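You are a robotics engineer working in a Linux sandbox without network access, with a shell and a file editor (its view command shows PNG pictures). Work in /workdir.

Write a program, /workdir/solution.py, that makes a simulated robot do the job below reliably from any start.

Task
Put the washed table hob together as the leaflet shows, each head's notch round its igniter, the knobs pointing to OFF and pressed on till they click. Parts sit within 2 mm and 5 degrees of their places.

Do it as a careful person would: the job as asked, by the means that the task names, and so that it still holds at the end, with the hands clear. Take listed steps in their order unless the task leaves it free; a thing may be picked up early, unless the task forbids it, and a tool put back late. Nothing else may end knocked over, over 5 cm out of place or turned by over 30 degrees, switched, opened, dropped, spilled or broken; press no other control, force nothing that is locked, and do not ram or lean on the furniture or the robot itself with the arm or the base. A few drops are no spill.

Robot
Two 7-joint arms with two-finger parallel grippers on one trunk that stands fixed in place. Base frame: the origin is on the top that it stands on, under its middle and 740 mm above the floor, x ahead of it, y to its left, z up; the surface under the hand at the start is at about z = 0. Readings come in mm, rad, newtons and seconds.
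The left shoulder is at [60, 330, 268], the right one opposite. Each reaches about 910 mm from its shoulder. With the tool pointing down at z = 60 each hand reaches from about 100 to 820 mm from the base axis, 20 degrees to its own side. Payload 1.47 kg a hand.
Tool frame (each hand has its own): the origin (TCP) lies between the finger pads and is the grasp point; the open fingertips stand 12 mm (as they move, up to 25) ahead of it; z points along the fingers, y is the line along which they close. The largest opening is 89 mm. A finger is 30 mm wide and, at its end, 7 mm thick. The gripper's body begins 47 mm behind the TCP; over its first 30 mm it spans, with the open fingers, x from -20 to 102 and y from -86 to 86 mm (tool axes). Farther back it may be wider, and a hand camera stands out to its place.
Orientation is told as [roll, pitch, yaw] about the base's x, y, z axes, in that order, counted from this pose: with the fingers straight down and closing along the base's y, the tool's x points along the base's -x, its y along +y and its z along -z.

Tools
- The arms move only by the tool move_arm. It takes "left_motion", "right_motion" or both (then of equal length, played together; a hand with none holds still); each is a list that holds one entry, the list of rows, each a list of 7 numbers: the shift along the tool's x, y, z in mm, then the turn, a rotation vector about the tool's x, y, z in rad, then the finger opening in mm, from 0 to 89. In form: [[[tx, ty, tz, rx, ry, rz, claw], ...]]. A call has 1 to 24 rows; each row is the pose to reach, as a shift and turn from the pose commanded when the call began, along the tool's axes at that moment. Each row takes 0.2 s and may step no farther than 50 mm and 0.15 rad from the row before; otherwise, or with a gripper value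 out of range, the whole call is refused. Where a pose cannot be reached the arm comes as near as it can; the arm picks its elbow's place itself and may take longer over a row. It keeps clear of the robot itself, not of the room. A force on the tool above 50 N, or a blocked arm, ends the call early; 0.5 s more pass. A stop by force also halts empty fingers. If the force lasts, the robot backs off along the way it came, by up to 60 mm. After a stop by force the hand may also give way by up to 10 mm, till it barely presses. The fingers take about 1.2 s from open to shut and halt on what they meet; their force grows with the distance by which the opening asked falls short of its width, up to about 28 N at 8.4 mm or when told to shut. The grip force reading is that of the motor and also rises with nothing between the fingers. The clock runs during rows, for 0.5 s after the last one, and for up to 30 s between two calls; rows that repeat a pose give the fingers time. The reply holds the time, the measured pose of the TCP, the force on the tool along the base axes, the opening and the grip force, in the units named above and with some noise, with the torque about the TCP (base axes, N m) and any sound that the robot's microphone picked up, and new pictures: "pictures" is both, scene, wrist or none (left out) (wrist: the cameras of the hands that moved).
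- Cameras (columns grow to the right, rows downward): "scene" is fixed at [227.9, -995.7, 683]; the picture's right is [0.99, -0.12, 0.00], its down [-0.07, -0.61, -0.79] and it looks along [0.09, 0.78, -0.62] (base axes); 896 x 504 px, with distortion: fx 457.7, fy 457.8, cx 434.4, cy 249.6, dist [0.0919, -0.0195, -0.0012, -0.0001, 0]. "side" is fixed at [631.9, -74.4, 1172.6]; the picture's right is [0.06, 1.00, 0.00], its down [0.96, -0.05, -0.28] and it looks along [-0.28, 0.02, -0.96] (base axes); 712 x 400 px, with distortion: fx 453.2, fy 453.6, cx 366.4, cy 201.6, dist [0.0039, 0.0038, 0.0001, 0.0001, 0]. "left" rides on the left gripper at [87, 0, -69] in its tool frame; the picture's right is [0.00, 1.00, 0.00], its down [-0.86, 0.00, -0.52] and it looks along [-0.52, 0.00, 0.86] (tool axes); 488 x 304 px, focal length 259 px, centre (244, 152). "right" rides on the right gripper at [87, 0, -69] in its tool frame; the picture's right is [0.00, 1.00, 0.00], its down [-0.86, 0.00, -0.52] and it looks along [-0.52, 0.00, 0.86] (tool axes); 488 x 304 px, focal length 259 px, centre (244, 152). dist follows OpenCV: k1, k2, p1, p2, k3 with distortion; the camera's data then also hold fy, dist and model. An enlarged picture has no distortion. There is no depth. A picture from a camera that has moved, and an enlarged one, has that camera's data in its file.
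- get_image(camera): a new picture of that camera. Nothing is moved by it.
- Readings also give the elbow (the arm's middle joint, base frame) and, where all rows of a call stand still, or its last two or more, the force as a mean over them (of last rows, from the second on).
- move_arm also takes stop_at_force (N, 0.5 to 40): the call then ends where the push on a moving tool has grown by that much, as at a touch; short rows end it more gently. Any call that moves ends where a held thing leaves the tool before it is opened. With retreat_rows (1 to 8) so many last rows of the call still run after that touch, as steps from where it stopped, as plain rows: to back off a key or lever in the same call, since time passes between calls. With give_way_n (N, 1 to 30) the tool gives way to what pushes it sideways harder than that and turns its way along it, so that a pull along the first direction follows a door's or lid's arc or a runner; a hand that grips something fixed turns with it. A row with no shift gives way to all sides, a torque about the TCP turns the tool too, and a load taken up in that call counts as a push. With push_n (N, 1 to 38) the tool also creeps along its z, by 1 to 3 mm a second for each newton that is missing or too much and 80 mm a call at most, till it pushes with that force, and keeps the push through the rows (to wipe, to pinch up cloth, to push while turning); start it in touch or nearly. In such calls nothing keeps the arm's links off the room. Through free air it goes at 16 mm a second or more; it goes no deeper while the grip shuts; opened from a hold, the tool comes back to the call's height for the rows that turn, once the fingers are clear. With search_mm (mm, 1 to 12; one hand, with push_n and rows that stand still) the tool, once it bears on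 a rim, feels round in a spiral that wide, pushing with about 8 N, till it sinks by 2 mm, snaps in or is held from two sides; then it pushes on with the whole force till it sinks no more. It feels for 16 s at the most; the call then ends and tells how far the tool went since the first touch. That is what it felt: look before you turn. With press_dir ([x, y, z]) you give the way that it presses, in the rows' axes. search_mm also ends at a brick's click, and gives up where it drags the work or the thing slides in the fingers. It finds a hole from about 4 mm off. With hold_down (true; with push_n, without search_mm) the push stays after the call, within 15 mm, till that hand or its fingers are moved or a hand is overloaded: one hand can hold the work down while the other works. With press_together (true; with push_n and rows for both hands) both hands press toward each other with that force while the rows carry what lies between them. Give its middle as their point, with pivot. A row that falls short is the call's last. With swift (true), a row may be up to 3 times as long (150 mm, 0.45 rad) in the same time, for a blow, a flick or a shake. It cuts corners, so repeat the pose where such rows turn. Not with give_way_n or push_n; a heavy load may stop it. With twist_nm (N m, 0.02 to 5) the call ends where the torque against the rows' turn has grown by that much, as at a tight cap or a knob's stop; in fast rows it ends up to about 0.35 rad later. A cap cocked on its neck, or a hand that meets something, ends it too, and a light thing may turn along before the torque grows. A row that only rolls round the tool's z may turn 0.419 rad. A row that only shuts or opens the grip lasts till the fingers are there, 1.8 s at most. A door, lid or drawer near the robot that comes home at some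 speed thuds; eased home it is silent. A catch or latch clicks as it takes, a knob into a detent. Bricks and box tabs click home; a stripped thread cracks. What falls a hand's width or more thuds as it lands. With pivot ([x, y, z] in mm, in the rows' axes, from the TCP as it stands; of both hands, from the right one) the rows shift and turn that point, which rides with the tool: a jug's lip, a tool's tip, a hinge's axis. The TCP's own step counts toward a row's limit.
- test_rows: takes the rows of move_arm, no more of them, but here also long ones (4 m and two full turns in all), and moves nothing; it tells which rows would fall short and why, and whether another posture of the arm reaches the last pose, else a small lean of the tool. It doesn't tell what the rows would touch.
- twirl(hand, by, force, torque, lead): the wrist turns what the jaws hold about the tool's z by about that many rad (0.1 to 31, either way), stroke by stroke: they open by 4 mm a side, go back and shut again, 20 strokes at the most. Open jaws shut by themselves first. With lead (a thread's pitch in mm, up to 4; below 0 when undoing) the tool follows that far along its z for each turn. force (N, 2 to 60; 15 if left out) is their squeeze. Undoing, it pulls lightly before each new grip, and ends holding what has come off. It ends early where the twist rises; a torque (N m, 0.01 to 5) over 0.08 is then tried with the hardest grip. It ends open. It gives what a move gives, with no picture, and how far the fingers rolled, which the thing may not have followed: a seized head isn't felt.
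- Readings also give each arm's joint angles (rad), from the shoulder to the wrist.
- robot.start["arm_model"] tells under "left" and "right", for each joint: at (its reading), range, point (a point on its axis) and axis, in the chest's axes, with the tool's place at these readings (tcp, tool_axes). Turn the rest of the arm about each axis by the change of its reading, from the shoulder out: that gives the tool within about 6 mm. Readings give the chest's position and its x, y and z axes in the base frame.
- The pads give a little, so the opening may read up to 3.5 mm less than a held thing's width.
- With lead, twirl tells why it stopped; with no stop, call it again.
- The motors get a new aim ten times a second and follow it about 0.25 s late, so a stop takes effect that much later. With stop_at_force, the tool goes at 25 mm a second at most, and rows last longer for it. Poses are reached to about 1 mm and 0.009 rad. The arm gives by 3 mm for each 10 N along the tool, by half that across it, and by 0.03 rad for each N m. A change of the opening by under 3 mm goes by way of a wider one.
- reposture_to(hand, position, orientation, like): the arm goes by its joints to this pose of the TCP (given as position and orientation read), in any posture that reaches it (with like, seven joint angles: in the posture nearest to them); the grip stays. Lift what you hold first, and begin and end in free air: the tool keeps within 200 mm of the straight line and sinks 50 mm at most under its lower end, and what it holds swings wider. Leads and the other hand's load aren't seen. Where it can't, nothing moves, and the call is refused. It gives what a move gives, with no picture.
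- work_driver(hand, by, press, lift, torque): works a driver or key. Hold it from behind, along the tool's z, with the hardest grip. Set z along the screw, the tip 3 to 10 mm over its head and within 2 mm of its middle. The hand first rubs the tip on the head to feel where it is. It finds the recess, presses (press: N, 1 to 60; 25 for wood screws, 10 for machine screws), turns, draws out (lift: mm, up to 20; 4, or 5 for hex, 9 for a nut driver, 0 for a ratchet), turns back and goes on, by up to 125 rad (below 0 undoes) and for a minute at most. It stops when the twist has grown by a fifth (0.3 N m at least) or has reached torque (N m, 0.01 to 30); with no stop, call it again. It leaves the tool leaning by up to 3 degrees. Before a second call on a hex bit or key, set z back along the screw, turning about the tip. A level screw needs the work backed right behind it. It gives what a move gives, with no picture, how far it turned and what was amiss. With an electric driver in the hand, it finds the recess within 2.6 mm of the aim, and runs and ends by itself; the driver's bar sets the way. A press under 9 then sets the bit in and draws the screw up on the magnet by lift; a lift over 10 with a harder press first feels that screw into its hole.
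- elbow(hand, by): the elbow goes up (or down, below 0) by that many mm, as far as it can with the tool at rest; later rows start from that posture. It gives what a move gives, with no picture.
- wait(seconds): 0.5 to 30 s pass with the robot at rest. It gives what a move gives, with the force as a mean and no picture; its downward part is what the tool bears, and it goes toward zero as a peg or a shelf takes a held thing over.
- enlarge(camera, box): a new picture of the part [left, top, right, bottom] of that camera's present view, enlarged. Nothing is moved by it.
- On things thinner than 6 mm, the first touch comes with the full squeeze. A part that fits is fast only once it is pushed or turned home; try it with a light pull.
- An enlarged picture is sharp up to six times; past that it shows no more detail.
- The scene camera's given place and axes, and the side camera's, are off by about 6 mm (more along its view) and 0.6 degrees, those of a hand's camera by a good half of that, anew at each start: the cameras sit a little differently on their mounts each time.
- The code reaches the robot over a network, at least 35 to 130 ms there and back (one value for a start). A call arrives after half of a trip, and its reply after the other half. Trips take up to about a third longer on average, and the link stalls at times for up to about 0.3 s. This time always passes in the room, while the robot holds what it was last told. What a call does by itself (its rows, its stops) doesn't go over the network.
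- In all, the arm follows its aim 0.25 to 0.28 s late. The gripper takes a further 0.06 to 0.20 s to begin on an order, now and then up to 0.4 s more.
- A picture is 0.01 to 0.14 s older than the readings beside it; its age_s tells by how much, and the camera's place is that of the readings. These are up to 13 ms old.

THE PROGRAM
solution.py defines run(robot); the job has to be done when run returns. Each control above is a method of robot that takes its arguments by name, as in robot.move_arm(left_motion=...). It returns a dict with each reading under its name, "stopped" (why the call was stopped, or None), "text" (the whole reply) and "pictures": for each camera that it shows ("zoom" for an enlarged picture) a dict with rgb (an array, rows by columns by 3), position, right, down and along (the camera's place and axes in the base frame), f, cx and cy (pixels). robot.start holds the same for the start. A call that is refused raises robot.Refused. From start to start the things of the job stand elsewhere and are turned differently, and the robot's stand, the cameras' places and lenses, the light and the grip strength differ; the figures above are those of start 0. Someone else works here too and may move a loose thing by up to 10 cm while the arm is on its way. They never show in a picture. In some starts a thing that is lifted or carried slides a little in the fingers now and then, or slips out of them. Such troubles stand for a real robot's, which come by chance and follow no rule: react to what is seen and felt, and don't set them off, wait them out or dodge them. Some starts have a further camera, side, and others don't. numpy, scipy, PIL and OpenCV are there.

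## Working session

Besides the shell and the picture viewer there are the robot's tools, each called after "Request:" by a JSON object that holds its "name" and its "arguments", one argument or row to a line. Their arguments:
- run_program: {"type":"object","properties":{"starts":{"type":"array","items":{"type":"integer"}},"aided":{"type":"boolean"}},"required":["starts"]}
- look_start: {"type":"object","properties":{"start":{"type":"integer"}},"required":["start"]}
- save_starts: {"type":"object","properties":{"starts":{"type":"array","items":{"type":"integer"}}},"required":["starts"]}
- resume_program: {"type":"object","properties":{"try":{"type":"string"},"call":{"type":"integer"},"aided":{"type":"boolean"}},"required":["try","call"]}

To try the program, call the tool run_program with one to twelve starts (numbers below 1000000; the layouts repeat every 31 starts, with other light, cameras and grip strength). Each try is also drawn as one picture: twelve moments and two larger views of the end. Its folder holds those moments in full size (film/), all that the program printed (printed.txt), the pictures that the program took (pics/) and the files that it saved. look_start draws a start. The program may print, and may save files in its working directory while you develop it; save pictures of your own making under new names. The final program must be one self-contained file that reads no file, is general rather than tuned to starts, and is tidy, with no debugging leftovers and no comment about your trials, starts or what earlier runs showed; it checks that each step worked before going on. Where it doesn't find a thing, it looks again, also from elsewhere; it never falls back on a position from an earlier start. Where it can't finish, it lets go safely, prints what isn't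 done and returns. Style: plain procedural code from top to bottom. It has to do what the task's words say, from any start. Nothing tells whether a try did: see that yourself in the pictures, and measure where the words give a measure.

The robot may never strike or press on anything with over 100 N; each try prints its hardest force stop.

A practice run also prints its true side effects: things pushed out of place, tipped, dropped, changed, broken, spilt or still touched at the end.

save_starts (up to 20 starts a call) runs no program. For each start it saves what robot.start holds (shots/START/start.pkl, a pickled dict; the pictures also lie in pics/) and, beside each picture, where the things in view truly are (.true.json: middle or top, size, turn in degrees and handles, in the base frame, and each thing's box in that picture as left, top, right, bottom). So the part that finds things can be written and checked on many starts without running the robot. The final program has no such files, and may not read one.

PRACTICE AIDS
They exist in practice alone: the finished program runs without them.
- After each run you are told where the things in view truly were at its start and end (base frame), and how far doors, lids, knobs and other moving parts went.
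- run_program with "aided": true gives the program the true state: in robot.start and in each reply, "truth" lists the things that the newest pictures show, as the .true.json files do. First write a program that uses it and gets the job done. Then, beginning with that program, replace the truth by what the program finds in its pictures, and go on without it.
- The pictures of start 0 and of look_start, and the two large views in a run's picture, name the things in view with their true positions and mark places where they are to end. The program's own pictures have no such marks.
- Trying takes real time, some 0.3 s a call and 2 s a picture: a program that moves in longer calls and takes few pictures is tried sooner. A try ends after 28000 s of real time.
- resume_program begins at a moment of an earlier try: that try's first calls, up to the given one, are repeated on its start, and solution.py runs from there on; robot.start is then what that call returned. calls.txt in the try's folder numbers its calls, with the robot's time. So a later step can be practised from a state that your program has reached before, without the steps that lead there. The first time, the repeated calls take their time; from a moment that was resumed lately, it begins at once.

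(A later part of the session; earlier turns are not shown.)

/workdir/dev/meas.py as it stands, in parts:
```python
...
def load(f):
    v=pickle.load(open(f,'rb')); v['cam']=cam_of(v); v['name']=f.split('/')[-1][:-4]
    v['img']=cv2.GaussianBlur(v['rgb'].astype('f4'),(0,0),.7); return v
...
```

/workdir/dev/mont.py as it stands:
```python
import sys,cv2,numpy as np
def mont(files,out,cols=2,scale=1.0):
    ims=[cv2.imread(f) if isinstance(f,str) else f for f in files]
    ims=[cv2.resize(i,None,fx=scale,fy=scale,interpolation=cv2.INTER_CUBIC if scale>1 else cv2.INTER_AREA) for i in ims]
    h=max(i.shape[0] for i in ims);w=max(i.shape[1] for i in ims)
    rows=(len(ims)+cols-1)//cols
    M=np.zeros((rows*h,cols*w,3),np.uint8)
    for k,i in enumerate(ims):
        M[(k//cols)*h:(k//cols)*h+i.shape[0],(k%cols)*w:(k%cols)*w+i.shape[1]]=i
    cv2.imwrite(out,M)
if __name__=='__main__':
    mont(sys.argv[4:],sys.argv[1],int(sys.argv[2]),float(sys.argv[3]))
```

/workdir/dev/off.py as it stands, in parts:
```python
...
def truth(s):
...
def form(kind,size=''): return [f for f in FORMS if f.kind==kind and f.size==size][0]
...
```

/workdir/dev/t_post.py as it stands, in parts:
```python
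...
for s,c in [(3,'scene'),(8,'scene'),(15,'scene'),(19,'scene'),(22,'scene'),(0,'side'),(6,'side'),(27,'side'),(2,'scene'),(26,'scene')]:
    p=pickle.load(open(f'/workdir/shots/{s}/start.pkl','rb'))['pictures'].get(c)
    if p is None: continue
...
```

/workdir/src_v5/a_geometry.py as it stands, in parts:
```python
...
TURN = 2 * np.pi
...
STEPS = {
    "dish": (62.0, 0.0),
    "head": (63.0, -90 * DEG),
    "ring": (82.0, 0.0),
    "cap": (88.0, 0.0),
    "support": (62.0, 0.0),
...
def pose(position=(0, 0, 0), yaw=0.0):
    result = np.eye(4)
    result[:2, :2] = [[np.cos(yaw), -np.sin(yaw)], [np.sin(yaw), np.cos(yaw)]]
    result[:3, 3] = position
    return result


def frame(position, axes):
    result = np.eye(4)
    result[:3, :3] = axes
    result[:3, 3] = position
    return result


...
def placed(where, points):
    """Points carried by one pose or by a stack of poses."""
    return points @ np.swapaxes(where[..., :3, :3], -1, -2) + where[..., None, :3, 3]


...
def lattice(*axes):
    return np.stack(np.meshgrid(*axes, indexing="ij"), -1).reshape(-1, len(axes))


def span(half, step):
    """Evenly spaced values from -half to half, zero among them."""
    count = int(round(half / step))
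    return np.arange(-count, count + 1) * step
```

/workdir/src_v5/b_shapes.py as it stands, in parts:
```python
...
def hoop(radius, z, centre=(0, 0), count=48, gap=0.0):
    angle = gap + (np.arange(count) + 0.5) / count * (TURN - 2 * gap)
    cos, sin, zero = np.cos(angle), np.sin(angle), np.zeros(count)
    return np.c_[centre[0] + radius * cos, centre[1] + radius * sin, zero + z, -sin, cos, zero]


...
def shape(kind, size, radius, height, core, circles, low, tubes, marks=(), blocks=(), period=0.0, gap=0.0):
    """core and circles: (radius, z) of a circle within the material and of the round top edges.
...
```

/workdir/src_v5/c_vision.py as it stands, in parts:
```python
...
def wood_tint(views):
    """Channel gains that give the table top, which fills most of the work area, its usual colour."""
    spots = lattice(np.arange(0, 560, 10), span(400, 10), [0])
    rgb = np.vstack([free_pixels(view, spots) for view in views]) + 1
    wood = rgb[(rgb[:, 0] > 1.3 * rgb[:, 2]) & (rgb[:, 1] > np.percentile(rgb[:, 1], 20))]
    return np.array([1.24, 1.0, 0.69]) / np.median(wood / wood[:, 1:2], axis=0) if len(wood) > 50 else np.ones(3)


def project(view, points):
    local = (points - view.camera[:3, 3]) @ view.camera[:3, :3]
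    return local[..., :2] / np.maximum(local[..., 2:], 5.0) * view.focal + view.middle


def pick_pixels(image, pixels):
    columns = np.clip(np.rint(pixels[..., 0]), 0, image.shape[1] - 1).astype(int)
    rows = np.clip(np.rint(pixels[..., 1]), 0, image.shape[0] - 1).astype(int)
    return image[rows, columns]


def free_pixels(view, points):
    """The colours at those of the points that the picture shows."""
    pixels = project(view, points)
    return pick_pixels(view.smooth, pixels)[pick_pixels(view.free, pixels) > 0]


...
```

```bash
cd /workdir; cat src/i_steps.py; cat dev/hooks.py dev/build.sh dev/lg.sh dev/ed.py
```

```text
# ------------------------------------------------------------------- steps

FLAT = (3, 3, 0.01, 1e-4, 1e-4, 0.1)
LOOSE = (2.5, 2.5, 2.5, 0.06, 0.06, 0.1)


def close_view(arm, form, where, extra):
    return make_view(shoot_close(arm, middle_of(form, where), form.radius + extra))


def best_fit(form, view, guesses, spread, turn):
    """Fits the shape from the first guess and from the most promising others; gives pose and quality."""
    merit = edge_match([view], rims_in_sight(form, guesses[0], view), guesses, 2.5)
    starts = [guesses[0]]
    for index in np.argsort(-merit)[:80]:
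        if len(starts) < 6 and all(abs(untwist(between(start, guesses[index])) * (1, 1, 1, 30, 30, 0)).max() > 3
                                   for start in starts):
            starts.append(guesses[index])
    fits = [fit(form, [view], turned_to_fit(form, [view], start, 2.0, turn), spread, (2.5, 1.5)) for start in starts]
    where = max(fits, key=lambda result: result[1])[0]
    where = turned_to_fit(form, [view], where @ pose(yaw=heading(between(where, guesses[0]))), 1.0, turn)
    return fit(form, [view], where, spread, (1.5, 1.0, 0.7, 0.5))


def levelled(view, form, where, guess, doubt):
    """The pose slid along the line of sight to the height of guess, if a picture cannot tell the two apart."""
    middle = middle_of(form, where)
    ray, rise = middle - view.camera[:3, 3], middle_of(form, guess)[2] - middle[2]
    return pose(ray * rise / ray[2]) @ where if abs(rise) < doubt else where


def convincing(view, form, where, quality):
    return quality > 0.7 or (quality > 0.52 and looks_right(view, form, where))


def measure_standing(arm, form, guess):
    """The pose of a part that stands near guess, by a close picture; None if it isn't there."""
    view = close_view(arm, form, guess, 20)
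    guesses = np.array([guess] + [pose((x, y, 0)) @ guess for x, y in lattice(span(18, 2), span(18, 2))])
    where, quality = best_fit(form, view, guesses, FLAT, np.pi)
    return where if convincing(view, form, where, quality) else None


def measure_held(arm, part):
    """The part's pose in the tool frame, by a close picture; None if it cannot be made out."""
    guess = arm.tool @ part.held
    view = close_view(arm, part.form, guess, 10)
    pads = arm.tool @ pose((0, 0, tip_reach(arm.width) - 5))
    slides = lattice(span(10, 2.5), [0], np.arange(-2.5, 11, 2.5), [0], span(24, 8) * DEG, [0])
    guesses = np.array([guess] + [pads @ twist(slide) @ between(pads, guess) for slide in slides])
    where, quality = best_fit(part.form, view, guesses, LOOSE, 12 * DEG)
    where = levelled(view, part.form, where @ pose(yaw=like(part.form, guess, where)), guess, 1.8)
    return between(arm.tool, where) if quality > 0.45 else None


def like(form, guess, where):
    """The turn about its axis, of those that leave a shape the same, which brings where nearest to guess."""
    angle = heading(between(where, guess))
    return form.period * round(angle / form.period) if form.period else angle


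def measure_seated(arm, form, goal):
    """The pose of a part that was set down at goal, by a close picture; None if it isn't there or leans much."""
    view = close_view(arm, form, goal, 14)
    shifts = lattice(span(6, 2), span(6, 2), [0, 3, 6, 9], span(8, 8) * DEG, span(8, 8) * DEG, [0])
    where, quality = best_fit(form, view, np.array([goal] + [goal @ twist(shift) for shift in shifts]), LOOSE, np.pi)
    where = where @ pose(yaw=like(form, goal, where))
    if tilt(goal) < 1 * DEG and tilt(where) < 3.5 * DEG and abs(where[2, 3] - goal[2, 3]) < 4.5:
        x, y, _ = middle_of(form, levelled(view, form, where, goal, 5))
        where = fit(form, [view], pose((x, y, goal[2, 3]), heading(where)), FLAT, (1.0, 0.7, 0.5))[0]
    return where if convincing(view, form, where, quality) and tilt(where) < LEANING else None


def measure(arm, form, guess):
    """The pose of a part near guess; one that has tumbled is only checked, as one picture tells too little of it."""
    if tilt(guess) > LEANING:
        where, quality = fit(form, [close_view(arm, form, guess, 14)], guess, LOOSE)
        return guess if quality > 0.33 and apart(where, guess) < 6 else None
    if guess[2, 3] > 8 or tilt(guess) > 4 * DEG:
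        return measure_seated(arm, form, guess)
    return measure_standing(arm, form, pose(guess[:3, 3] * (1, 1, 0), heading(guess)))


def sits_right(where, goal, play):
    error = between(goal, where)
    return (np.hypot(*error[:2, 3]) < play and -3.0 < error[2, 3] < 1.8 and tilt(error) < 3.5 * DEG
            and abs(heading(error)) < 3.8 * DEG)


def lose(part, arm):
    """Notes that the part is not where it was thought to be; one that left the fingers is adrift."""
    part.adrift = part.where is None
    part.last_seen = arm.tool @ part.held if part.adrift else part.where
    part.where = part.held = arm.load = None


def is_home(world, part):
    """Whether the part, as last measured, sits in a place of its own on the hob."""
    goals = [goal @ pose(yaw=like(part.form, part.where, goal)) for goal in open_goals(world, part)]
    play = 1.6 if part.lifts < 3 else 2.0
    return any(sits_right(part.where, goal, play) for goal in goals) and (part.form.kind != "knob" or part.clicked)


def approach(world, part):
    """Brings a hand over the part and measures it there; gives the plan to go on with, or None."""
    for _ in range(4):
        plan = choose_plan(world, part)
        if plan is None:
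            return None
        arm, hold, expected = plan.arm, plan.grip, part.where
        if not travel(world, arm, hover_over(expected, hold), hold.opening):
            part.failures.append((arm, expected @ hold.tool))
            continue
        where = measure(arm, part.form, expected)
        if where is None:
            world.empty.append((part.form, expected))
            part.failures.append((arm, expected @ hold.tool))
            lose(part, arm)
            return None
        part.where = where @ pose(yaw=like(part.form, expected, where))
        part.done = is_home(world, part)
        if part.done:
            return None
        if apart(where, expected) < 6 and abs(heading(between(expected, part.where))) < 5 * DEG:
            return plan
    return None


def pick_up(part, plan):
    """Goes down, grips the part and lifts it; True if the fingers hold it."""
    arm, hold, start = plan.arm, plan.grip, part.where
    grasp = start @ hold.tool
    there = descend(arm, grasp, ((20, 20), (4, 5), (0, 4)), -grasp[:3, 2])
    if there or np.linalg.norm((arm.tool - grasp)[:3, 3]) < 2.5:
        held = between(arm.tool, start)
        set_fingers(arm, 0)
        if -4 < arm.width - hold.width < 3:
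            part.origin, part.held, part.where, arm.load = start, held, None, part
            part.lifts, part.clicked = part.lifts + 1, False
            go(arm, raised(grasp, LIFT if start[2, 3] < 8 else ABOVE_SEAT), step=7)
            if still_held(arm, hold):
                return True
            lose(part, arm)
        set_fingers(arm, hold.opening)
    part.failures.append((arm, grasp))
    go(arm, hover_over(start, hold))
    if tilt(start) > LEANING and part.where is not None:
        lose(part, arm)
    return False


def still_held(arm, hold):
    return abs(arm.width - hold.width) < min(5, hold.width - 1.5)


def lower_onto(arm, part, goal):
    """Lowers the held part till it touches; gives the height that it then lacks to goal."""
    tool = goal @ np.linalg.inv(part.held)
    descend(arm, tool, ((20, 10), (11, 4), (3.5, 2.5), (-4, 2.5)), held=part.held)
    if not arm.stopped:
        go(arm, raised(arm.aim, min(0, 3 - (arm.tool @ part.held)[2, 3])), step=4, stop_at_force=6)
    return arm.tool[2, 3] - tool[2, 3]


def press(arm, force, **options):
    """Pushes straight down with that force."""
    down = [float(value) for value in -arm.aim[2, :3]]
    move(arm, [arm.aim] * 8, push_n=force, press_dir=down, **options)
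    arm.aim = frame(arm.tool[:3, 3], arm.aim[:3, :3])


def seat(arm, part, goal):
    """Sets the held part on its place on the hob; a knob is pressed on till it clicks."""
    arm.clicks = 0
    short = lower_onto(arm, part, goal)
    if short > 3.0 and not arm.clicks and arm.width > 1.5:
        press(arm, 9, search_mm=3)
    if part.form.kind == "knob" and not arm.clicks and arm.width > 1.5:
        press(arm, 22)
    part.clicked = arm.clicks > 0


def let_go(arm, hold):
    """Opens the fingers and draws the hand back to where its camera sees the part."""
    set_fingers(arm, arm.width + 13)
    go(arm, raised(arm.aim, 20), step=10)
    go(arm, raised(arm.aim, HOVER - 20), hold.opening)


def carry(world, part, plan):
    """Takes the held part over the plan's goal and measures it in the fingers; True if it can be set down there."""
    arm = plan.arm
    if not travel(world, arm, raised(plan.goal @ plan.grip.tool, ABOVE_SEAT)):
        return False
    if plan.purpose == "tip":
        return True
    for rise in (0, 25):
        if rise:
            go(arm, raised(arm.aim, rise))
        held = measure_held(arm, part) if still_held(arm, plan.grip) else None
        if held is not None:
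            part.held, tool = held, plan.goal @ np.linalg.inv(held)
            return tilt(between(tool, arm.aim)) < 4 * DEG or in_reach(arm, [raised(tool, 20), tool])
    return False


def put_down(world, part, plan):
    """Sets the held part down at the plan's goal, or else where it came from, and checks how it stands."""
    arm, hold, goal = plan.arm, plan.grip, plan.goal
    arrived = carry(world, part, plan)
    if not arrived and still_held(arm, hold):
        part.failures.append((arm, part.origin @ hold.tool))
        part.stuck.append((arm.name, plan.purpose))
        goal = part.origin
        if not travel(world, arm, raised(goal @ hold.tool, ABOVE_SEAT)):
            goal = raised(arm.aim @ part.held, -30)
    if not still_held(arm, hold):
        part.fell = True
        lose(part, arm)
        go(arm, raised(arm.aim, HOVER))
        return
    if tilt(goal) > LEANING or plan.purpose == "tip":
        descend(arm, goal @ hold.tool, ((0, 5),))
        lose(part, arm)
        let_go(arm, hold)
        return
    if arrived and plan.purpose == "seat":
        seat(arm, part, goal)
    else:
        lower_onto(arm, part, goal)
    part.where, part.held, arm.load = arm.tool @ part.held, None, None
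    let_go(arm, hold)
    where = measure(arm, part.form, goal if arrived else part.where)
    if where is None:
        part.failures.append((arm, goal @ hold.tool))
    else:
        part.where = where
        part.done = is_home(world, part)


def put_on_hob(world, part):
    """Works on one part until it sits in its place; True if it does."""
    while not part.done and part.attempts < 14:
        part.attempts += 1
        if part.where is None and not look_for(world, part):
            break
        plan = approach(world, part)
        if plan is not None and pick_up(part, plan):
            put_down(world, part, plan)
    return part.done


def check_others(world, fallen):
    """Looks at the parts that a falling one may have hit; any that has shifted is to be done again."""
    for part in world.parts:
        if part is not fallen and part.done and not part.clicked and stack_at(world, part.where)[-1] is part:
            middle = middle_of(part.form, part.where)
            arm = next((arm for arm in nearest_first(world, middle) if look_at(world, arm, middle, 170)), None)
            if arm is not None:
                where = measure_seated(arm, part.form, part.where)
                part.done = where is not None and sits_right(where, part.where @ pose(yaw=like(part.form, where, part.where)), 1.5)


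def make_parts():
    """The parts in the order of the leaflet's steps."""
    forms = [make(size) for make in (dish_shape, head_shape, ring_shape, cap_shape, support_shape) for size in SEATS]
    return [Record(form=form, where=None, held=None, done=False, clicked=False, fell=False, lifts=0, attempts=0,
                   failures=[], stuck=[], last_seen=pose((300, 0, 0))) for form in forms + [knob_shape()] * 2]


def assemble(world):
    """Puts the parts on in the leaflet's order, and stops at one that cannot be done."""
    across = [world.hob[1, 3]] + [part.where[1, 3] for part in world.parts if part.where is not None]
    world.table = (min(across), max(across))
    while not all(part.done for part in world.parts):
        part = next(part for part in world.parts if not part.done)
        if not put_on_hob(world, part):
            return
        if part.fell:
            part.fell = False
            check_others(world, part)


def run(robot):
    world = Record(arms=[make_arm(robot, "left"), make_arm(robot, "right")], parts=make_parts(),
                   hob=None, leaflet=None, empty=[])
    if survey(world):
        assemble(world)
    else:
        print("The hob was not found.")
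    for arm in world.arms:
        park(world, arm)
    missing = [f"{part.form.size} {part.form.kind}".strip() for part in world.parts if not part.done]
    print("Not done: " + ", ".join(missing) + "." if missing else "The hob is put together.")


# ===================== development hooks (not part of the final program) =====================
import pickle as _pk, time as _time, traceback as _tb
_D=Record(n=0,t=0.0,log=open('log.txt','w'),ctx='',world=None,last=None,tr='',bad=0,short=[],slips=0)
def _log(*a):
    _D.log.write(f'{_D.t:6.1f} '+' '.join(str(x) for x in a)+'\n'); _D.log.flush()
def _fmt(T):
    if T is None: return 'None'
    return f'({T[0,3]:.1f},{T[1,3]:.1f},{T[2,3]:.1f} y{heading(T)/DEG:.1f} t{min(tilt(T),np.pi-tilt(T))/DEG:.1f})'
def _err(A,B):
    if A is None or B is None: return 'None'
    e=untwist(between(A,B)); return '['+' '.join(f'{x:.1f}' for x in e[:3])+' |'+' '.join(f'{x/DEG:.1f}' for x in e[3:])+']'
def _wrap(name,after=None,before=None):
    f=globals()[name]
    def g(*a,**k):
        s=before(*a,**k) if before else None
        r=f(*a,**k)
        if after: after(r,s,*a,**k)
        return r
    globals()[name]=g
def _nm(f): return (f.size[:1].upper()+f.kind)
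def _readings(r,s,arm,reply):
    _D.t=reply['time_s']
    ex={k:v for k,v in reply.items() if any(w in k for w in('reach','heard','short','felt','search','block','clear'))}
    st=reply.get('stopped')
    if st and 'as much as was asked' in st: st=None
    if st or ex: _log('   !',arm.name,_fmt(arm.tool),'w',arm.width,'F',arm.force,str(st)[:110],str(ex)[:260])
    if st and 'left the tool' in st: _D.short.append('SLIP:'+_D.ctx)
_wrap('take_readings',_readings)
def _shot(r,s,arm,*a):
    _D.n+=1; p={k:r.picture[k] for k in('rgb','f','cx','cy')}
    p.update(hand=arm.name,tool=r.tool,width=r.width,mount=arm.mount,arm=dict(name=arm.name,mount=arm.mount,tint=arm.tint,calibrated=arm.calibrated),extra=None)
    _D.last=(f's{_D.n:03d}.pkl',p); _pk.dump(p,open(_D.last[0],'wb'))
_wrap('shoot',_shot); _wrap('shoot_close',_shot)
def _tag(**k):
    _D.last[1]['extra']=k; _pk.dump(_D.last[1],open(_D.last[0],'wb'))
def _bf(r,s,*a,**k): _D.fit=r
_wrap('best_fit',_bf)
def _meas(tag):
    def h(r,s,arm,form,guess):
        _tag(tag=tag,kind=form.kind,size=form.size,guess=guess,fit=_D.fit[0],q=_D.fit[1],ok=r is not None)
        _log(' ',tag,_D.last[0],f'q{_D.fit[1]:.2f}',_fmt(r),'vs guess',_err(guess,r if r is not None else _D.fit[0]))
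    return h
_wrap('measure_standing',_meas('standing')); _wrap('measure_seated',_meas('seated'))
def _held(r,s,arm,part):
    _tag(tag='held',kind=part.form.kind,size=part.form.size,guess=arm.tool@part.held,fit=_D.fit[0],q=_D.fit[1],ok=r is not None)
    d='None' if r is None else _err(np.eye(4),pose(-part.held[:3,3])@r@np.linalg.inv(part.held)@pose(part.held[:3,3]))
    _log('  held',_D.last[0],f'q{_D.fit[1]:.2f}','w',arm.width,'slide(tool)',d)
_wrap('measure_held',_held)
_wrap('adjust',lambda r,s,world,form,arms,shots,reaches:_log('adjust',[a.name for a in arms],len(shots),f'q{r:.2f}',_fmt(world.hob),*[_err(a.mount0,a.mount) for a in arms]))
def _ma(r,s,*a): r.mount0=r.mount
_wrap('make_arm',_ma)
def _sv(r,s,world):
    _D.world=world; _log('survey',r,'hob',_fmt(world.hob),'leaflet',_fmt(world.leaflet),*[_nm(p.form)+('?' if p.where is None else f'({p.where[0,3]:.0f},{p.where[1,3]:.0f})') for p in world.parts])
_wrap('survey',_sv)
def _plan(r,s,world,part):
    if r is None: return _log(' plan None')
    T=part.where@r.grip.tool; _log(' plan',r.arm.name,'j',np.round(r.arm.joints,1).tolist(),r.purpose,f'cost{r.cost:.1f} w{r.grip.width:.0f}',_fmt(T),f'roll{roll_of(r.arm,T)/DEG:.0f}->',_fmt(r.goal@r.grip.tool),f'roll{roll_of(r.arm,r.goal@r.grip.tool)/DEG:.0f}')
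    if r.purpose!='seat': _D.short.append(r.purpose+':'+_D.ctx)
_wrap('choose_plan',_plan)
def _reach(r,s,world,part,plan):
    if not r: _log('   unreachable',plan.arm.name,_fmt(part.where@plan.grip.tool),_D.tr[:200])
_wrap('reachable',_reach)
def _b(world,part): _D.ctx=_nm(part.form); _log('==',_D.ctx,_fmt(part.where)); _D.picks=0
def _a(r,s,world,part):
    if not r or _D.picks>1: _D.short.append(f'{_D.ctx}:{_D.picks}picks'+('' if r else ':FAILED'))
_wrap('put_on_hob',_a,_b)
_wrap('descend',lambda r,s,arm,goal,stages,*a,**k:not r and len(stages)<4 and _log('   touch at',_err(goal,arm.tool),'F',arm.force))
def _pu(r,s,part,plan): _D.picks+=1; _log('  pick',r,'w',plan.arm.width,'j',np.round(plan.arm.joints,1).tolist())
_wrap('pick_up',_pu)
_wrap('lower_onto',lambda r,s,arm,part,goal:_log(f'  lowered short {r:.1f}','xy err',(arm.tool@part.held-goal)[:2,3].round(1),'F',arm.force,'w',arm.width,'j',np.round(arm.joints,1).tolist()))
def _pr(r,s,arm,force,**k): _log('  press',force,k,'moved',(arm.tool-s)[:3,3].round(1),'F',arm.force); _D.short.append('press:'+_D.ctx)
_wrap('press',_pr,lambda arm,*a,**k:arm.tool)
def _lf(r,s,world,part): _log('  look_for',r,'near',part.last_seen[:3,3].round(),_fmt2(part.where)); _D.short.append('search:'+_D.ctx)
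def _fmt2(T): return 'None' if T is None else f'({T[0,3]:.1f},{T[1,3]:.1f},{T[2,3]:.1f} tilt{tilt(T)/DEG:.0f} az{np.arctan2(T[1,2],T[0,2])/DEG:.0f})'
def _ins(r,s,world,part,guess):
    _log('   inspect',_D.last[0],_fmt2(guess),'->',_fmt2(r),f'q{_D.lq:.2f}')
    if r is None or tilt(r)>LEANING: _D.short.append('insp:'+('None' if r is None else f't{tilt(r)/DEG:.0f}'))
    _tag(tag='inspect',kind=part.form.kind,size=part.form.size,guess=guess,fit=guess if r is None else r,q=_D.lq,ok=r is not None)
_wrap('inspect',_ins); _D.lq=0
for _n in('fit_knob','fit_support','fit_round_part'): _wrap(_n,lambda r,s,*a:setattr(_D,'lq',max([x[1] for x in r],default=0)))
_wrap('fallen_sightings',lambda r,s,*a:_log('   fallen',*[f'{o.weight:.2f}{_fmt2(o.where)}' for o in r[:3]]))
_wrap('measure',lambda r,s,arm,form,guess:tilt(guess)>LEANING and _log('  lying check',_D.last[0],r is not None))
_wrap('check_others',lambda r,s,world,p:_log('  check_others',[_nm(q.form) for q in world.parts[:[x is p for x in world.parts].index(True)] if not q.done]))
_wrap('look_for',_lf)
def _rt(r,s,world,arm,goal):
    if not r and not arm.stopped: _log('   no route',arm.name,_fmt(arm.aim),_fmt(goal),_D.tr[:160]); _D.short.append('noroute:'+_D.ctx)
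_wrap('follow_route',_rt)
def _wide(arm,part):
    shoot(arm); _tag(tag='wide',kind=part.form.kind,size=part.form.size,guess=arm.tool@part.held,fit=arm.tool@part.held,q=0,ok=True,hob=_D.world.hob)
def _rp(r,s,arm,goal): _log('  reposture',arm.name,r,s,np.round(arm.joints,1).tolist()); _D.short.append('repost')
_wrap('reposture',_rp,lambda arm,goal:np.round(arm.joints,1).tolist())
_run=run
def run(robot):
    tr=robot.test_rows
    class R:
        def __getattr__(s,k): return getattr(robot,k)
        def test_rows(s,**k):
            r=tr(**k); _D.tr=r['text']; _D.bad+='every row is in' not in _D.tr
            if _D.bad>120: raise RuntimeError('too many refusals')
            return r
    try: _run(R())
    except Exception: _log(_tb.format_exc()); print(_tb.format_exc()[-700:])
    print(*_D.short[:90],'refusals',_D.bad); _log('END',*_D.short)
#!/bin/bash
# usage: build.sh [final]
cd /workdir; cat src/[a-z]_*.py > solution.py
[ "$1" = final ] || cat dev/hooks.py >> solution.py
python3 -m py_compile solution.py && wc -l solution.py
#!/bin/bash
# lg.sh run_start part
awk -v a="$2" '/^ *[0-9.]+ == /{p=($3==a)} p' /workdir/runs/$1/log.txt | sed "${3:-s/ j \[[^]]*\]//}; s/ vs guess//" | cut -c1-${4:-150}
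def sub(f,a,b,n=1):
    s=open(f).read(); assert s.count(a)>=1,(f,a); open(f,'w').write(s.replace(a,b) if n==0 else s.replace(a,b,n))
def cut(f,a,b,new):
    s=open(f).read(); i=s.index(a); j=len(s) if b is None else s.index(b,i); open(f,'w').write(s[:i]+new+s[j:])
A,B,C,D,E_,F,G,H,I=[f'/workdir/src/{n}.py' for n in 'a_geometry b_shapes c_vision d_finding e_arms f_room g_survey h_plan i_steps'.split()]
HK='/workdir/dev/hooks.py'
```

```bash
cd /workdir; dev/lg.sh 023_start65 Sring 's/ j \[[^]]*\]//' 260 | head -24; dev/lg.sh 023_start65 Lring 's/ j \[[^]]*\]//' 260 | head -24; ls shots/3/pics runs/023_start67 | head -30
```

```text
 320.0 == Sring (78.3,-242.6,-0.0 y-0.0 t0.0)
 327.9  plan right seat cost4.1 w43 (79.6,-237.7,29.2 y-105.0 t27.0) roll179-> (352.0,142.9,111.2 y-148.6 t27.0) roll158
 336.3   standing s055.pkl q0.90 (78.4,-242.7,0.0 y-0.0 t0.0) [0.1 -0.1 0.0 |-0.0 -0.0 -0.0]
 344.9   pick True w 42.7
 344.9    no route right (79.7,-237.7,43.2 y-105.0 t27.0) (352.0,142.9,138.2 y-148.6 t27.0) right hand would fall short: row 1 (row 1: the arm would meet the robot's body; short by 12.0 mm and 0.0 rad; another posture of the arm reaches the last pose)
 344.9    no route right (79.7,-237.7,43.2 y-105.0 t27.0) (79.7,-237.7,56.2 y-105.0 t27.0) right hand would fall short: row 1, 2, 3 (row 1: the arm would meet the robot's body; short by 12.0 mm and 0.0 rad; no clear posture reaches the last pose from 
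 347.5   lowered short 15.3 xy err [-0.4  0.3] F [ 0.4 -1.   0.5] w 42.7
 349.7    ! right (79.2,-237.3,44.4 y-105.1 t27.0) w 55.5 F [-0.6  0.1 -0.3] None {'right hand out of reach, approached as far as the arm can': "row 2 (row 2: the arm would meet the robot's body; short by 4.0 mm and 0.0 rad)"}
 350.9    ! right (79.3,-237.3,44.4 y-105.1 t27.0) w 60.8 F [-0.1  1.   0.8] None {'right hand out of reach, approached as far as the arm can': "row 1 (row 1: the arm would meet the robot's body; short by 30.0 mm and 0.0 rad)"}
 350.9   standing s056.pkl q0.87 (78.0,-241.8,-0.0 y-0.9 t0.0) [-0.0 0.8 -0.0 |-0.0 -0.0 -0.9]
 360.2  plan left seat cost6.0 w43 (79.8,-235.4,29.0 y-105.9 t36.0) roll336-> (354.2,140.3,111.0 y-178.6 t36.0) roll204
 374.7   standing s057.pkl q0.83 (78.3,-242.5,0.0 y-0.9 t0.0) [0.3 -0.7 0.0 |-0.0 0.0 -0.0]
 383.1   pick True w 42.5
 383.1    no route left (79.4,-235.4,40.5 y-105.9 t36.0) (354.2,140.3,138.0 y-178.6 t36.0) left hand would fall short: row 1 (row 1: the arm would meet the robot's body; short by 17.0 mm and 0.0 rad; another posture of the arm reaches the last pose)
 383.1    no route left (79.4,-235.4,40.5 y-105.9 t36.0) (80.1,-236.1,56.0 y-105.9 t36.0) left hand would fall short: row 1, 2, 3, 4 (row 1: the arm would meet the robot's body; short by 17.0 mm and 0.0 rad; no clear posture reaches the last pose fro
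 385.7   lowered short 18.8 xy err [ 0.2 -0.3] F [ 0.6  0.6 -0.3] w 42.5
 387.8    ! left (79.4,-235.5,41.6 y-105.9 t36.0) w 55.8 F [ 0.1 -0.1  0. ] None {'left hand out of reach, approached as far as the arm can': "row 2 (row 2: the arm would meet the robot's body; short by 7.0 mm and 0.0 rad)"}
 389.1    ! left (79.5,-235.5,41.5 y-105.9 t36.0) w 60.9 F [0.1 0.4 0.4] None {'left hand out of reach, approached as far as the arm can': "row 1 (row 1: the arm would meet the robot's body; short by 30.0 mm and 0.0 rad)"}
 389.1   standing s058.pkl q0.90 (77.7,-242.4,0.0 y-0.5 t0.0) [-1.0 -0.2 0.0 |-0.0 -0.0 0.3]
 405.8    unreachable right (76.4,-237.4,29.2 y-75.5 t27.0) right hand would fall short: row 10 (row 10: the arm would meet the robot's body; short by 23.0 mm and 0.0 rad; another posture of the arm reaches the last pose)
 405.8    unreachable right (79.1,-237.4,29.2 y-105.5 t27.0) right hand would fall short: row 11 (row 11: the arm would meet the robot's body; short by 15.0 mm and 0.0 rad; another posture of the arm reaches the last pose)
 405.8    unreachable right (76.4,-237.4,29.2 y-75.5 t27.0) right hand would fall short: row 10 (row 10: the arm would meet the robot's body; short by 23.0 mm and 0.0 rad; another posture of the arm reaches the last pose)
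 405.8    unreachable right (79.1,-237.4,29.2 y-105.5 t27.0) right hand would fall short: row 11 (row 11: the arm would meet the robot's body; short by 15.0 mm and 0.0 rad; another posture of the arm reaches the last pose)
 405.8    unreachable right (76.4,-237.4,29.2 y-75.5 t27.0) right hand would fall short: row 10 (row 10: the arm would meet the robot's body; short by 23.0 mm and 0.0 rad; another posture of the arm reaches the last pose)
 292.2 == Lring (378.2,494.5,-0.0 y0.0 t0.0)
 292.2  plan left seat cost0.1 w54 (378.2,494.5,24.3 y-165.0 t0.0) roll168-> (170.6,135.7,106.3 y106.4 t0.0) roll167
 298.5   standing s052.pkl q0.95 (378.9,494.8,0.0 y-0.1 t0.0) [0.7 0.3 0.0 |-0.0 0.0 -0.1]
 306.9   pick True w 54.0
 311.8   held s053.pkl q0.93 w 54.0 slide(tool) [-0.3 -0.0 -0.0 |-0.1 0.1 0.0]
 316.5   lowered short 0.2 xy err [-0.5 -0.4] F [0.6 0.4 0.6] w 54.0
 320.0   seated s054.pkl q0.83 (170.4,135.0,82.0 y-88.6 t0.0) [0.7 -0.3 0.0 |-0.0 0.0 0.0]
runs/023_start67:
calls.txt
film
film.png
log.txt
pics
printed.txt
s001.pkl
s002.pkl
s003.pkl
s004.pkl
s005.pkl
s006.pkl
s007.pkl
s008.pkl
s009.pkl
s010.pkl
s011.pkl
s012.pkl
s013.pkl
s014.pkl
s015.pkl
s016.pkl
s017.pkl
s018.pkl
s019.pkl
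s020.pkl
s021.pkl
s022.pkl
s023.pkl
```

```bash
cd /workdir; python3 - <<'E'
import cv2,numpy as np,json
ims=[]
for s in (3,5,11,17,21,29):
    im=cv2.imread(f'shots/{s}/pics/000_scene.png'); j=json.load(open(f'shots/{s}/pics/000_scene.json')); print(s,im.shape,{k:(np.round(v,2).tolist() if not isinstance(v,str) else v) for k,v in j.items() if k in('position','along','f','model','dist')})
    ims.append(cv2.resize(im,(768,432)))
cv2.imwrite('dev/scenes.png',np.vstack([np.hstack(ims[i:i+2]) for i in (0,2,4)]))
E
```

```text
3 (504, 896, 3) {'position': [623.9, 814.9, 913.7], 'along': [-0.25, -0.5, -0.83], 'f': 503.7, 'dist': [0.09, -0.02, -0.0, -0.0, 0.0], 'model': 'radial'}
5 (504, 896, 3) {'position': [469.0, -1087.8, 1127.0], 'along': [-0.07, 0.68, -0.73], 'f': 546.0, 'dist': [0.09, -0.02, -0.0, -0.0, 0.0], 'model': 'radial'}
11 (504, 896, 3) {'position': [653.3, 894.9, 843.6], 'along': [-0.32, -0.57, -0.76], 'f': 467.7, 'dist': [0.09, -0.02, -0.0, -0.0, 0.0], 'model': 'radial'}
17 (504, 896, 3) {'position': [615.3, -633.9, 978.9], 'along': [-0.32, 0.42, -0.85], 'f': 421.8, 'dist': [0.09, -0.02, -0.0, -0.0, 0.0], 'model': 'radial'}
21 (504, 896, 3) {'position': [602.8, 817.9, 935.3], 'along': [-0.27, -0.43, -0.86], 'f': 557.5, 'dist': [0.09, -0.02, -0.0, -0.0, 0.0], 'model': 'radial'}
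29 (504, 896, 3) {'position': [586.1, -1664.2, 1146.7], 'along': [-0.15, 0.78, -0.6], 'f': 668.9, 'dist': [0.09, -0.02, -0.0, -0.0, 0.0], 'model': 'radial'}
```

View /workdir/dev/scenes.png

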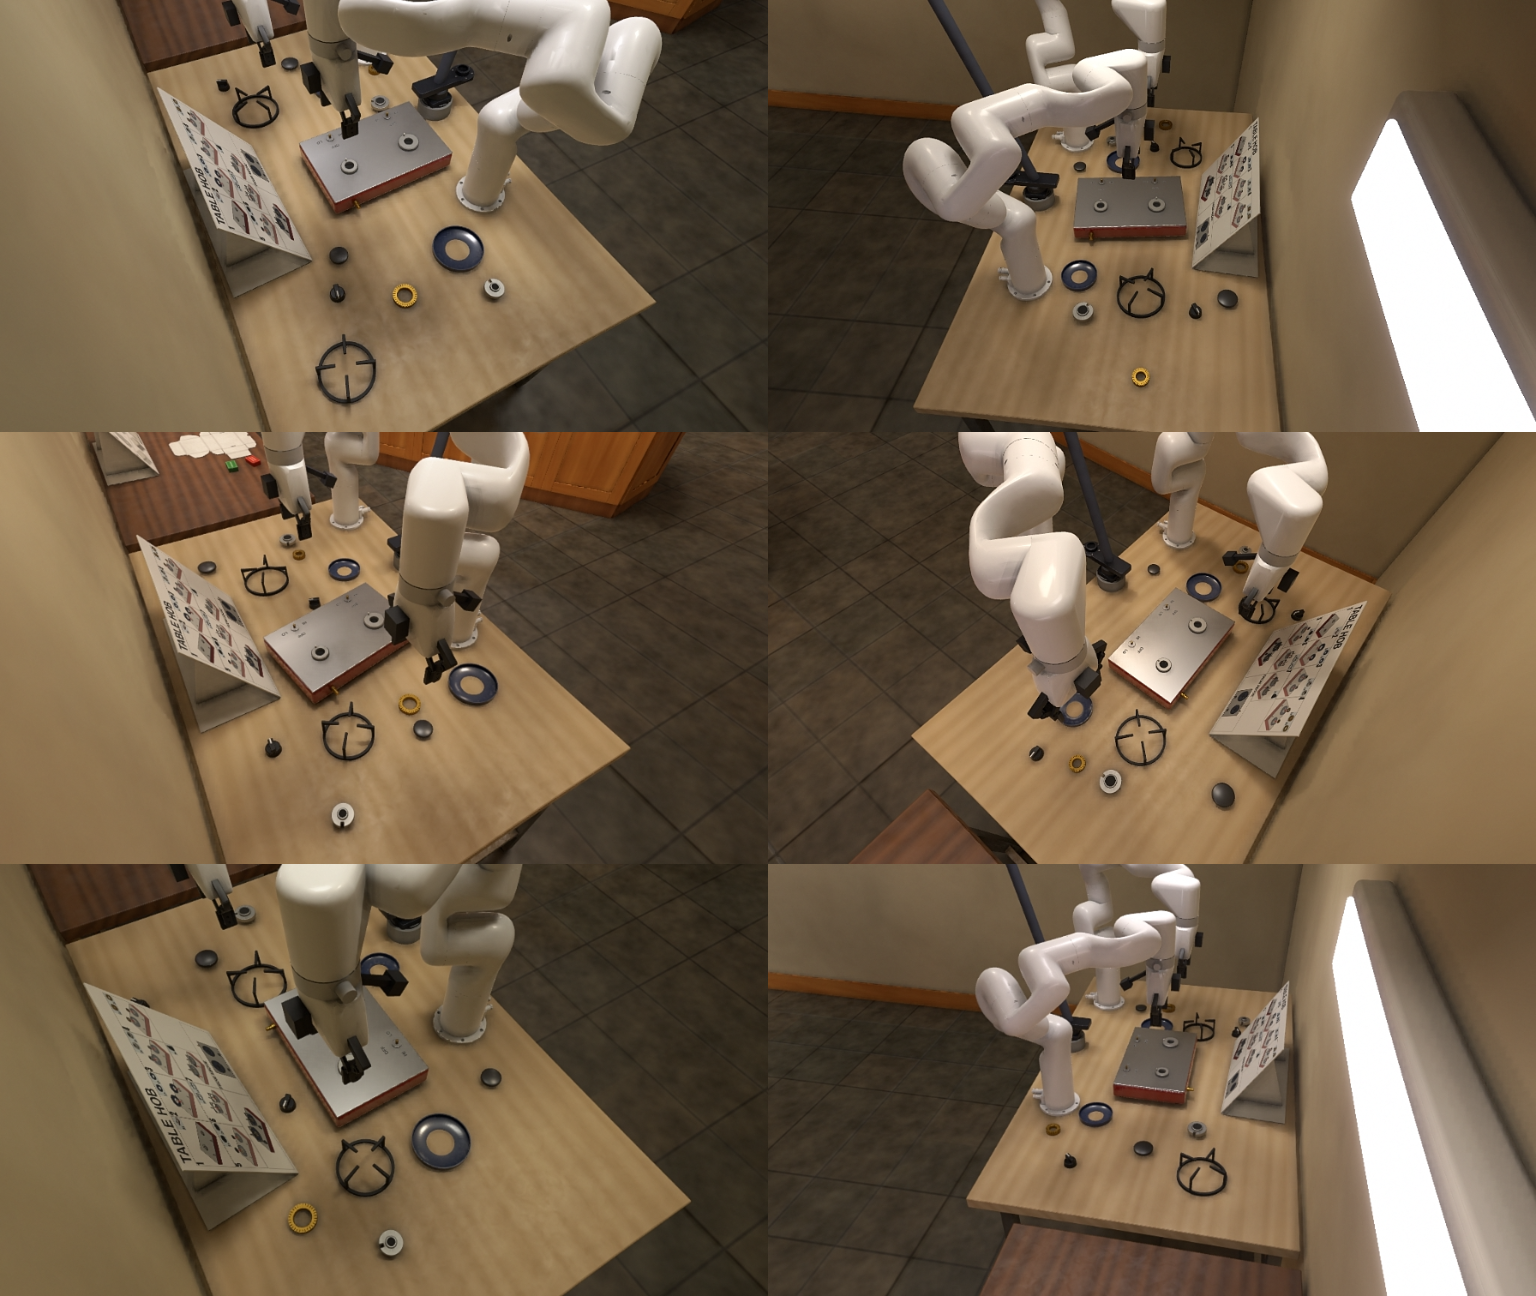

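```bash
cd /workdir; cat dev/off.py; cat dev/t_cover.py | head -40; python3 - <<'E'
import json,pickle
print(json.dumps(json.load(open('shots/3/pics/000_scene.true.json')))[:900])
s=pickle.load(open('shots/3/start.pkl','rb')); print({k:(v if k!='rgb' else v.shape) for k,v in s['pictures']['scene'].items()})
import glob
print(set(json.load(open(f))['model'] for f in glob.glob('shots/*/pics/000_scene.json')), len(glob.glob('shots/*/pics/000_scene.json')))
E
```

```text
import sys,glob,pickle,json,time
sys.path.insert(0,'/workdir/dev')
from mont import mont
src=''.join(open(f).read() for f in sorted(glob.glob('/workdir/src/[a-z]_*.py')))
exec(compile(src,'core','exec'))
def loadv(f,fix=None,tint=np.ones(3)):
    p=pickle.load(open(f,'rb'))
    if 'arm' in p: arm=Record(**p['arm'])
    else: arm=Record(name=p['hand'],tint=tint,mount=p['mount']@(np.eye(4) if fix is None else fix[p['hand']]),calibrated=fix is not None)
    v=make_view(Record(picture=p,arm=arm,tool=p['tool'],width=p['width'])); v.name=f; v.hand=p['hand']; v.width=p['width']; v.tool=p['tool']; v.extra=p.get('extra'); return v
def truth(s):
    T={}
    for f in glob.glob(f'/workdir/shots/{s}/pics/000_*.true.json'):
        for t in json.load(open(f))['things']:
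            n=t['name'].split(); kind=n[-1]; size=n[0] if n[0] in('large','small') else ''
            y=t['yaw']*DEG+{'head':-90*DEG,'knob':90*DEG}.get(kind,0); P=pose((*t['centre'][:2],0),y)
            if kind=='body': P=P@pose((0,-11,0)); kind='hob'
            T[(kind,size,tuple(t['centre']))]=P
    return [(k[0],k[1],P) for k,P in T.items()]
FORMS=[f(s) for f in(dish_shape,head_shape,ring_shape,cap_shape,support_shape) for s in('large','small')]+[knob_shape()]
def form(kind,size=''): return [f for f in FORMS if f.kind==kind and f.size==size][0]
def draw(v,items,scale=2,mask=True):
    im=cv2.resize(np.clip(v.colour,0,255).astype('u1')[:,:,::-1],None,fx=scale,fy=scale,interpolation=cv2.INTER_CUBIC)
    if mask:
        cs,_=cv2.findContours(cv2.resize(v.free,None,fx=scale,fy=scale,interpolation=cv2.INTER_NEAREST),cv2.RETR_LIST,cv2.CHAIN_APPROX_NONE); cv2.drawContours(im,cs,-1,(255,0,255),1)
    for f,P in items:
        E=edges_in_sight(f,P,v)
        for q in project(v,placed(P,E[:,:3])):
            if abs(q).max()<3000: cv2.circle(im,tuple(np.round(((q+.5)*scale-.5)*4).astype(int)),4,(0,255,0),-1,cv2.LINE_AA,2)
    return im
FIX0={h:twist(np.r_[c[:3],np.array(c[3:])/200]) for h,c in dict(left=(-1.03,2.25,-5.22,-0.5,0.96,0.66),right=(-1.55,-2.51,-0.43,0.93,-0.45,-1.51)).items()}
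from t_plan import *
if __name__=='__main__':
  for s in (map(int,sys.argv[1:]) if sys.argv[1:] else range(31)):
    w=mkworld(s); out=[]; t=time.time()
    for p in w.parts:
        if p.where is None: continue
        for leg in range(3):
            pl=next((q for g in plan_groups(w,p) for q in g),None)
            nm=p.form.size[:1].upper()+p.form.kind
            if pl is None: out.append(f'NOPLAN {nm} {p.where[:2,3]}'); p.where=open_goals(w,p)[0]; break
            a=pl.arm; G=p.where@pl.grip.tool; lean=(np.pi-tilt(G))/DEG
            if pl.purpose!='seat' or lean>20 or pl.cost>4 or (lean>1 and p.form.kind=='dish'): out.append(f"{'' if pl.purpose=='seat' else 'RELAY '}{nm}{p.where[:2,3].astype(int).tolist()} {a.name[0]} lean{lean:.0f} c{pl.cost:.1f};")
            p.where=pl.goal
            if pl.purpose=='seat': break
        p.done=True
    print(s,f'{time.time()-t:.0f}s',*out,flush=True)
{"time_s": 0.0, "things": [{"name": "table hob body", "centre": [256.0, 119.0, 40.0], "size": [350.0, 252.0, 80.0], "yaw": 1.0, "tilt": 0, "foot_top_z": [0.0, 80.0], "box": [349, 117, 528, 249]}, {"name": "large spill dish", "centre": [205.0, 446.0, 8.0], "size": [122.0, 122.0, 15.0], "yaw": -36.0, "tilt": 0, "foot_top_z": [0.0, 15.0], "box": [504, 263, 565, 318]}, {"name": "large burner head", "centre": [140.0, -87.0, 12.0], "size": [56.0, 55.0, 24.0], "yaw": 56.0, "tilt": 0, "foot_top_z": [0.0, 24.0], "box": [433, 111, 454, 129]}, {"name": "large flame ring", "centre": [379.0, 495.0, 6.0], "size": [54.0, 54.0, 12.0], "yaw": -143.0, "tilt": 0, "foot_top_z": [0.0, 12.0], "box": [458, 331, 486, 360]}, {"name": "large burner cap", "centre": [316.0, -387.0, 8.0], "size": [56.0, 56.0, 15.0], "yaw": 17.0, "tilt": 0, "foot_top_z": [0.0, 15.0], "box": [328, 67, 348, 82]}, {"name": "large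 pan su
{'position': array([623.9, 814.9, 913.7]), 'right': array([-0.8924,  0.4513,  0.    ]), 'down': array([ 0.3753,  0.7421, -0.5554]), 'along': array([-0.2506, -0.4956, -0.8316]), 'f': 503.7, 'cx': 434.4, 'cy': 249.6, 'fy': 503.8, 'dist': array([ 0.0919, -0.0195, -0.0012, -0.0001,  0.    ]), 'model': 'radial', 'age_s': 0.075, 'rgb': (504, 896, 3)}
{'radial'} 31
```

```bash
cd /workdir; cat > dev/t_scene.py <<'E'
from off import *
def scene_of(picture):
    lens = np.array([[picture["f"], 0, picture["cx"]], [0, picture["fy"], picture["cy"]], [0, 0, 1]])
    colour = cv2.undistort(picture["rgb"], lens, np.array(picture["dist"])).astype(np.float32)
    view = Record(camera=frame(picture["position"], np.c_[picture["right"], picture["down"], picture["along"]]), smooth=colour,colour=colour,
                  focal=picture["f"], middle=lens[:2, 2] - 0.5, free=np.ones(colour.shape[:2], np.uint8),fields={})
    return view
rng=np.random.default_rng(0)
allc={}; det={}
ims=[]
for s in range(31):
    pic=pickle.load(open(f'shots/{s}/start.pkl','rb'))['pictures']['scene']; v=scene_of(pic)
    T=truth(s); parts=[(form(k,z),P) for k,z,P in T if k in STEPS]
    rgb=free_pixels(v,lattice(np.arange(60,560,10),span(400,10),[0]))+1
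    v.smooth=v.colour*wood_tint([v]).astype('f4')
    r,g,b=cv2.split(v.smooth); hue=(b-r)/(b+r+10)
    rgb=free_pixels(v,lattice(np.arange(0,560,10),span(400,10),[0])); lv=np.percentile(rgb[:,1],50)
    bare=(abs(hue+0.28)<0.07)&(g>0.55*lv)
    shifts=lattice(span(18,1),span(18,1))
    def cover(f,P): return 1-pick_pixels(bare,project(v,placed(P,hoop(*f.core)[:,:3]))+shifts[:,None]).mean(1)
    C=np.array([cover(f,P) for f,P in parts]); best=shifts[(C.sum(0)).argmax()]
    near=np.linalg.norm(shifts-best,axis=1)<=4.5
    print(s,best,' '.join(f'{f.kind[:2]}{c[near].max():.2f}' for (f,P),c in zip(parts,C) if c[near].max()<0.95))
    for f,P in parts:
        for d in (15,25,35,50,80):
            for a in rng.uniform(0,TURN,4):
                det.setdefault((f.kind,d),[]).append(cover(f,pose((d*np.cos(a),d*np.sin(a),0))@P)[near].max())
    if s in(3,5,29,21): ims.append(cv2.resize((bare*255).astype('u1'),(768,432)))
for k in STEPS: print(k,[ (d,round(float(np.mean(np.array(det[k,d])<0.7)),2)) for d in (15,25,35,50,80)])
cv2.imwrite('dev/scenes.png',np.vstack([np.hstack(ims[i:i+2]) for i in (0,2)]))
E
cd dev >/dev/null; cd ..; PYTHONPATH=dev python3 dev/t_scene.py
```

```text
Traceback (most recent call last):
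  File "/workdir/dev/t_scene.py", line 1, in <module>
    from off import *
  File "/workdir/dev/off.py", line 3, in <module>
    from mont import mont
  File "/workdir/dev/mont.py", line 1, in <module>
    import sys,cv2,numpy as np
ModuleNotFoundError: No module named 'cv2'
```

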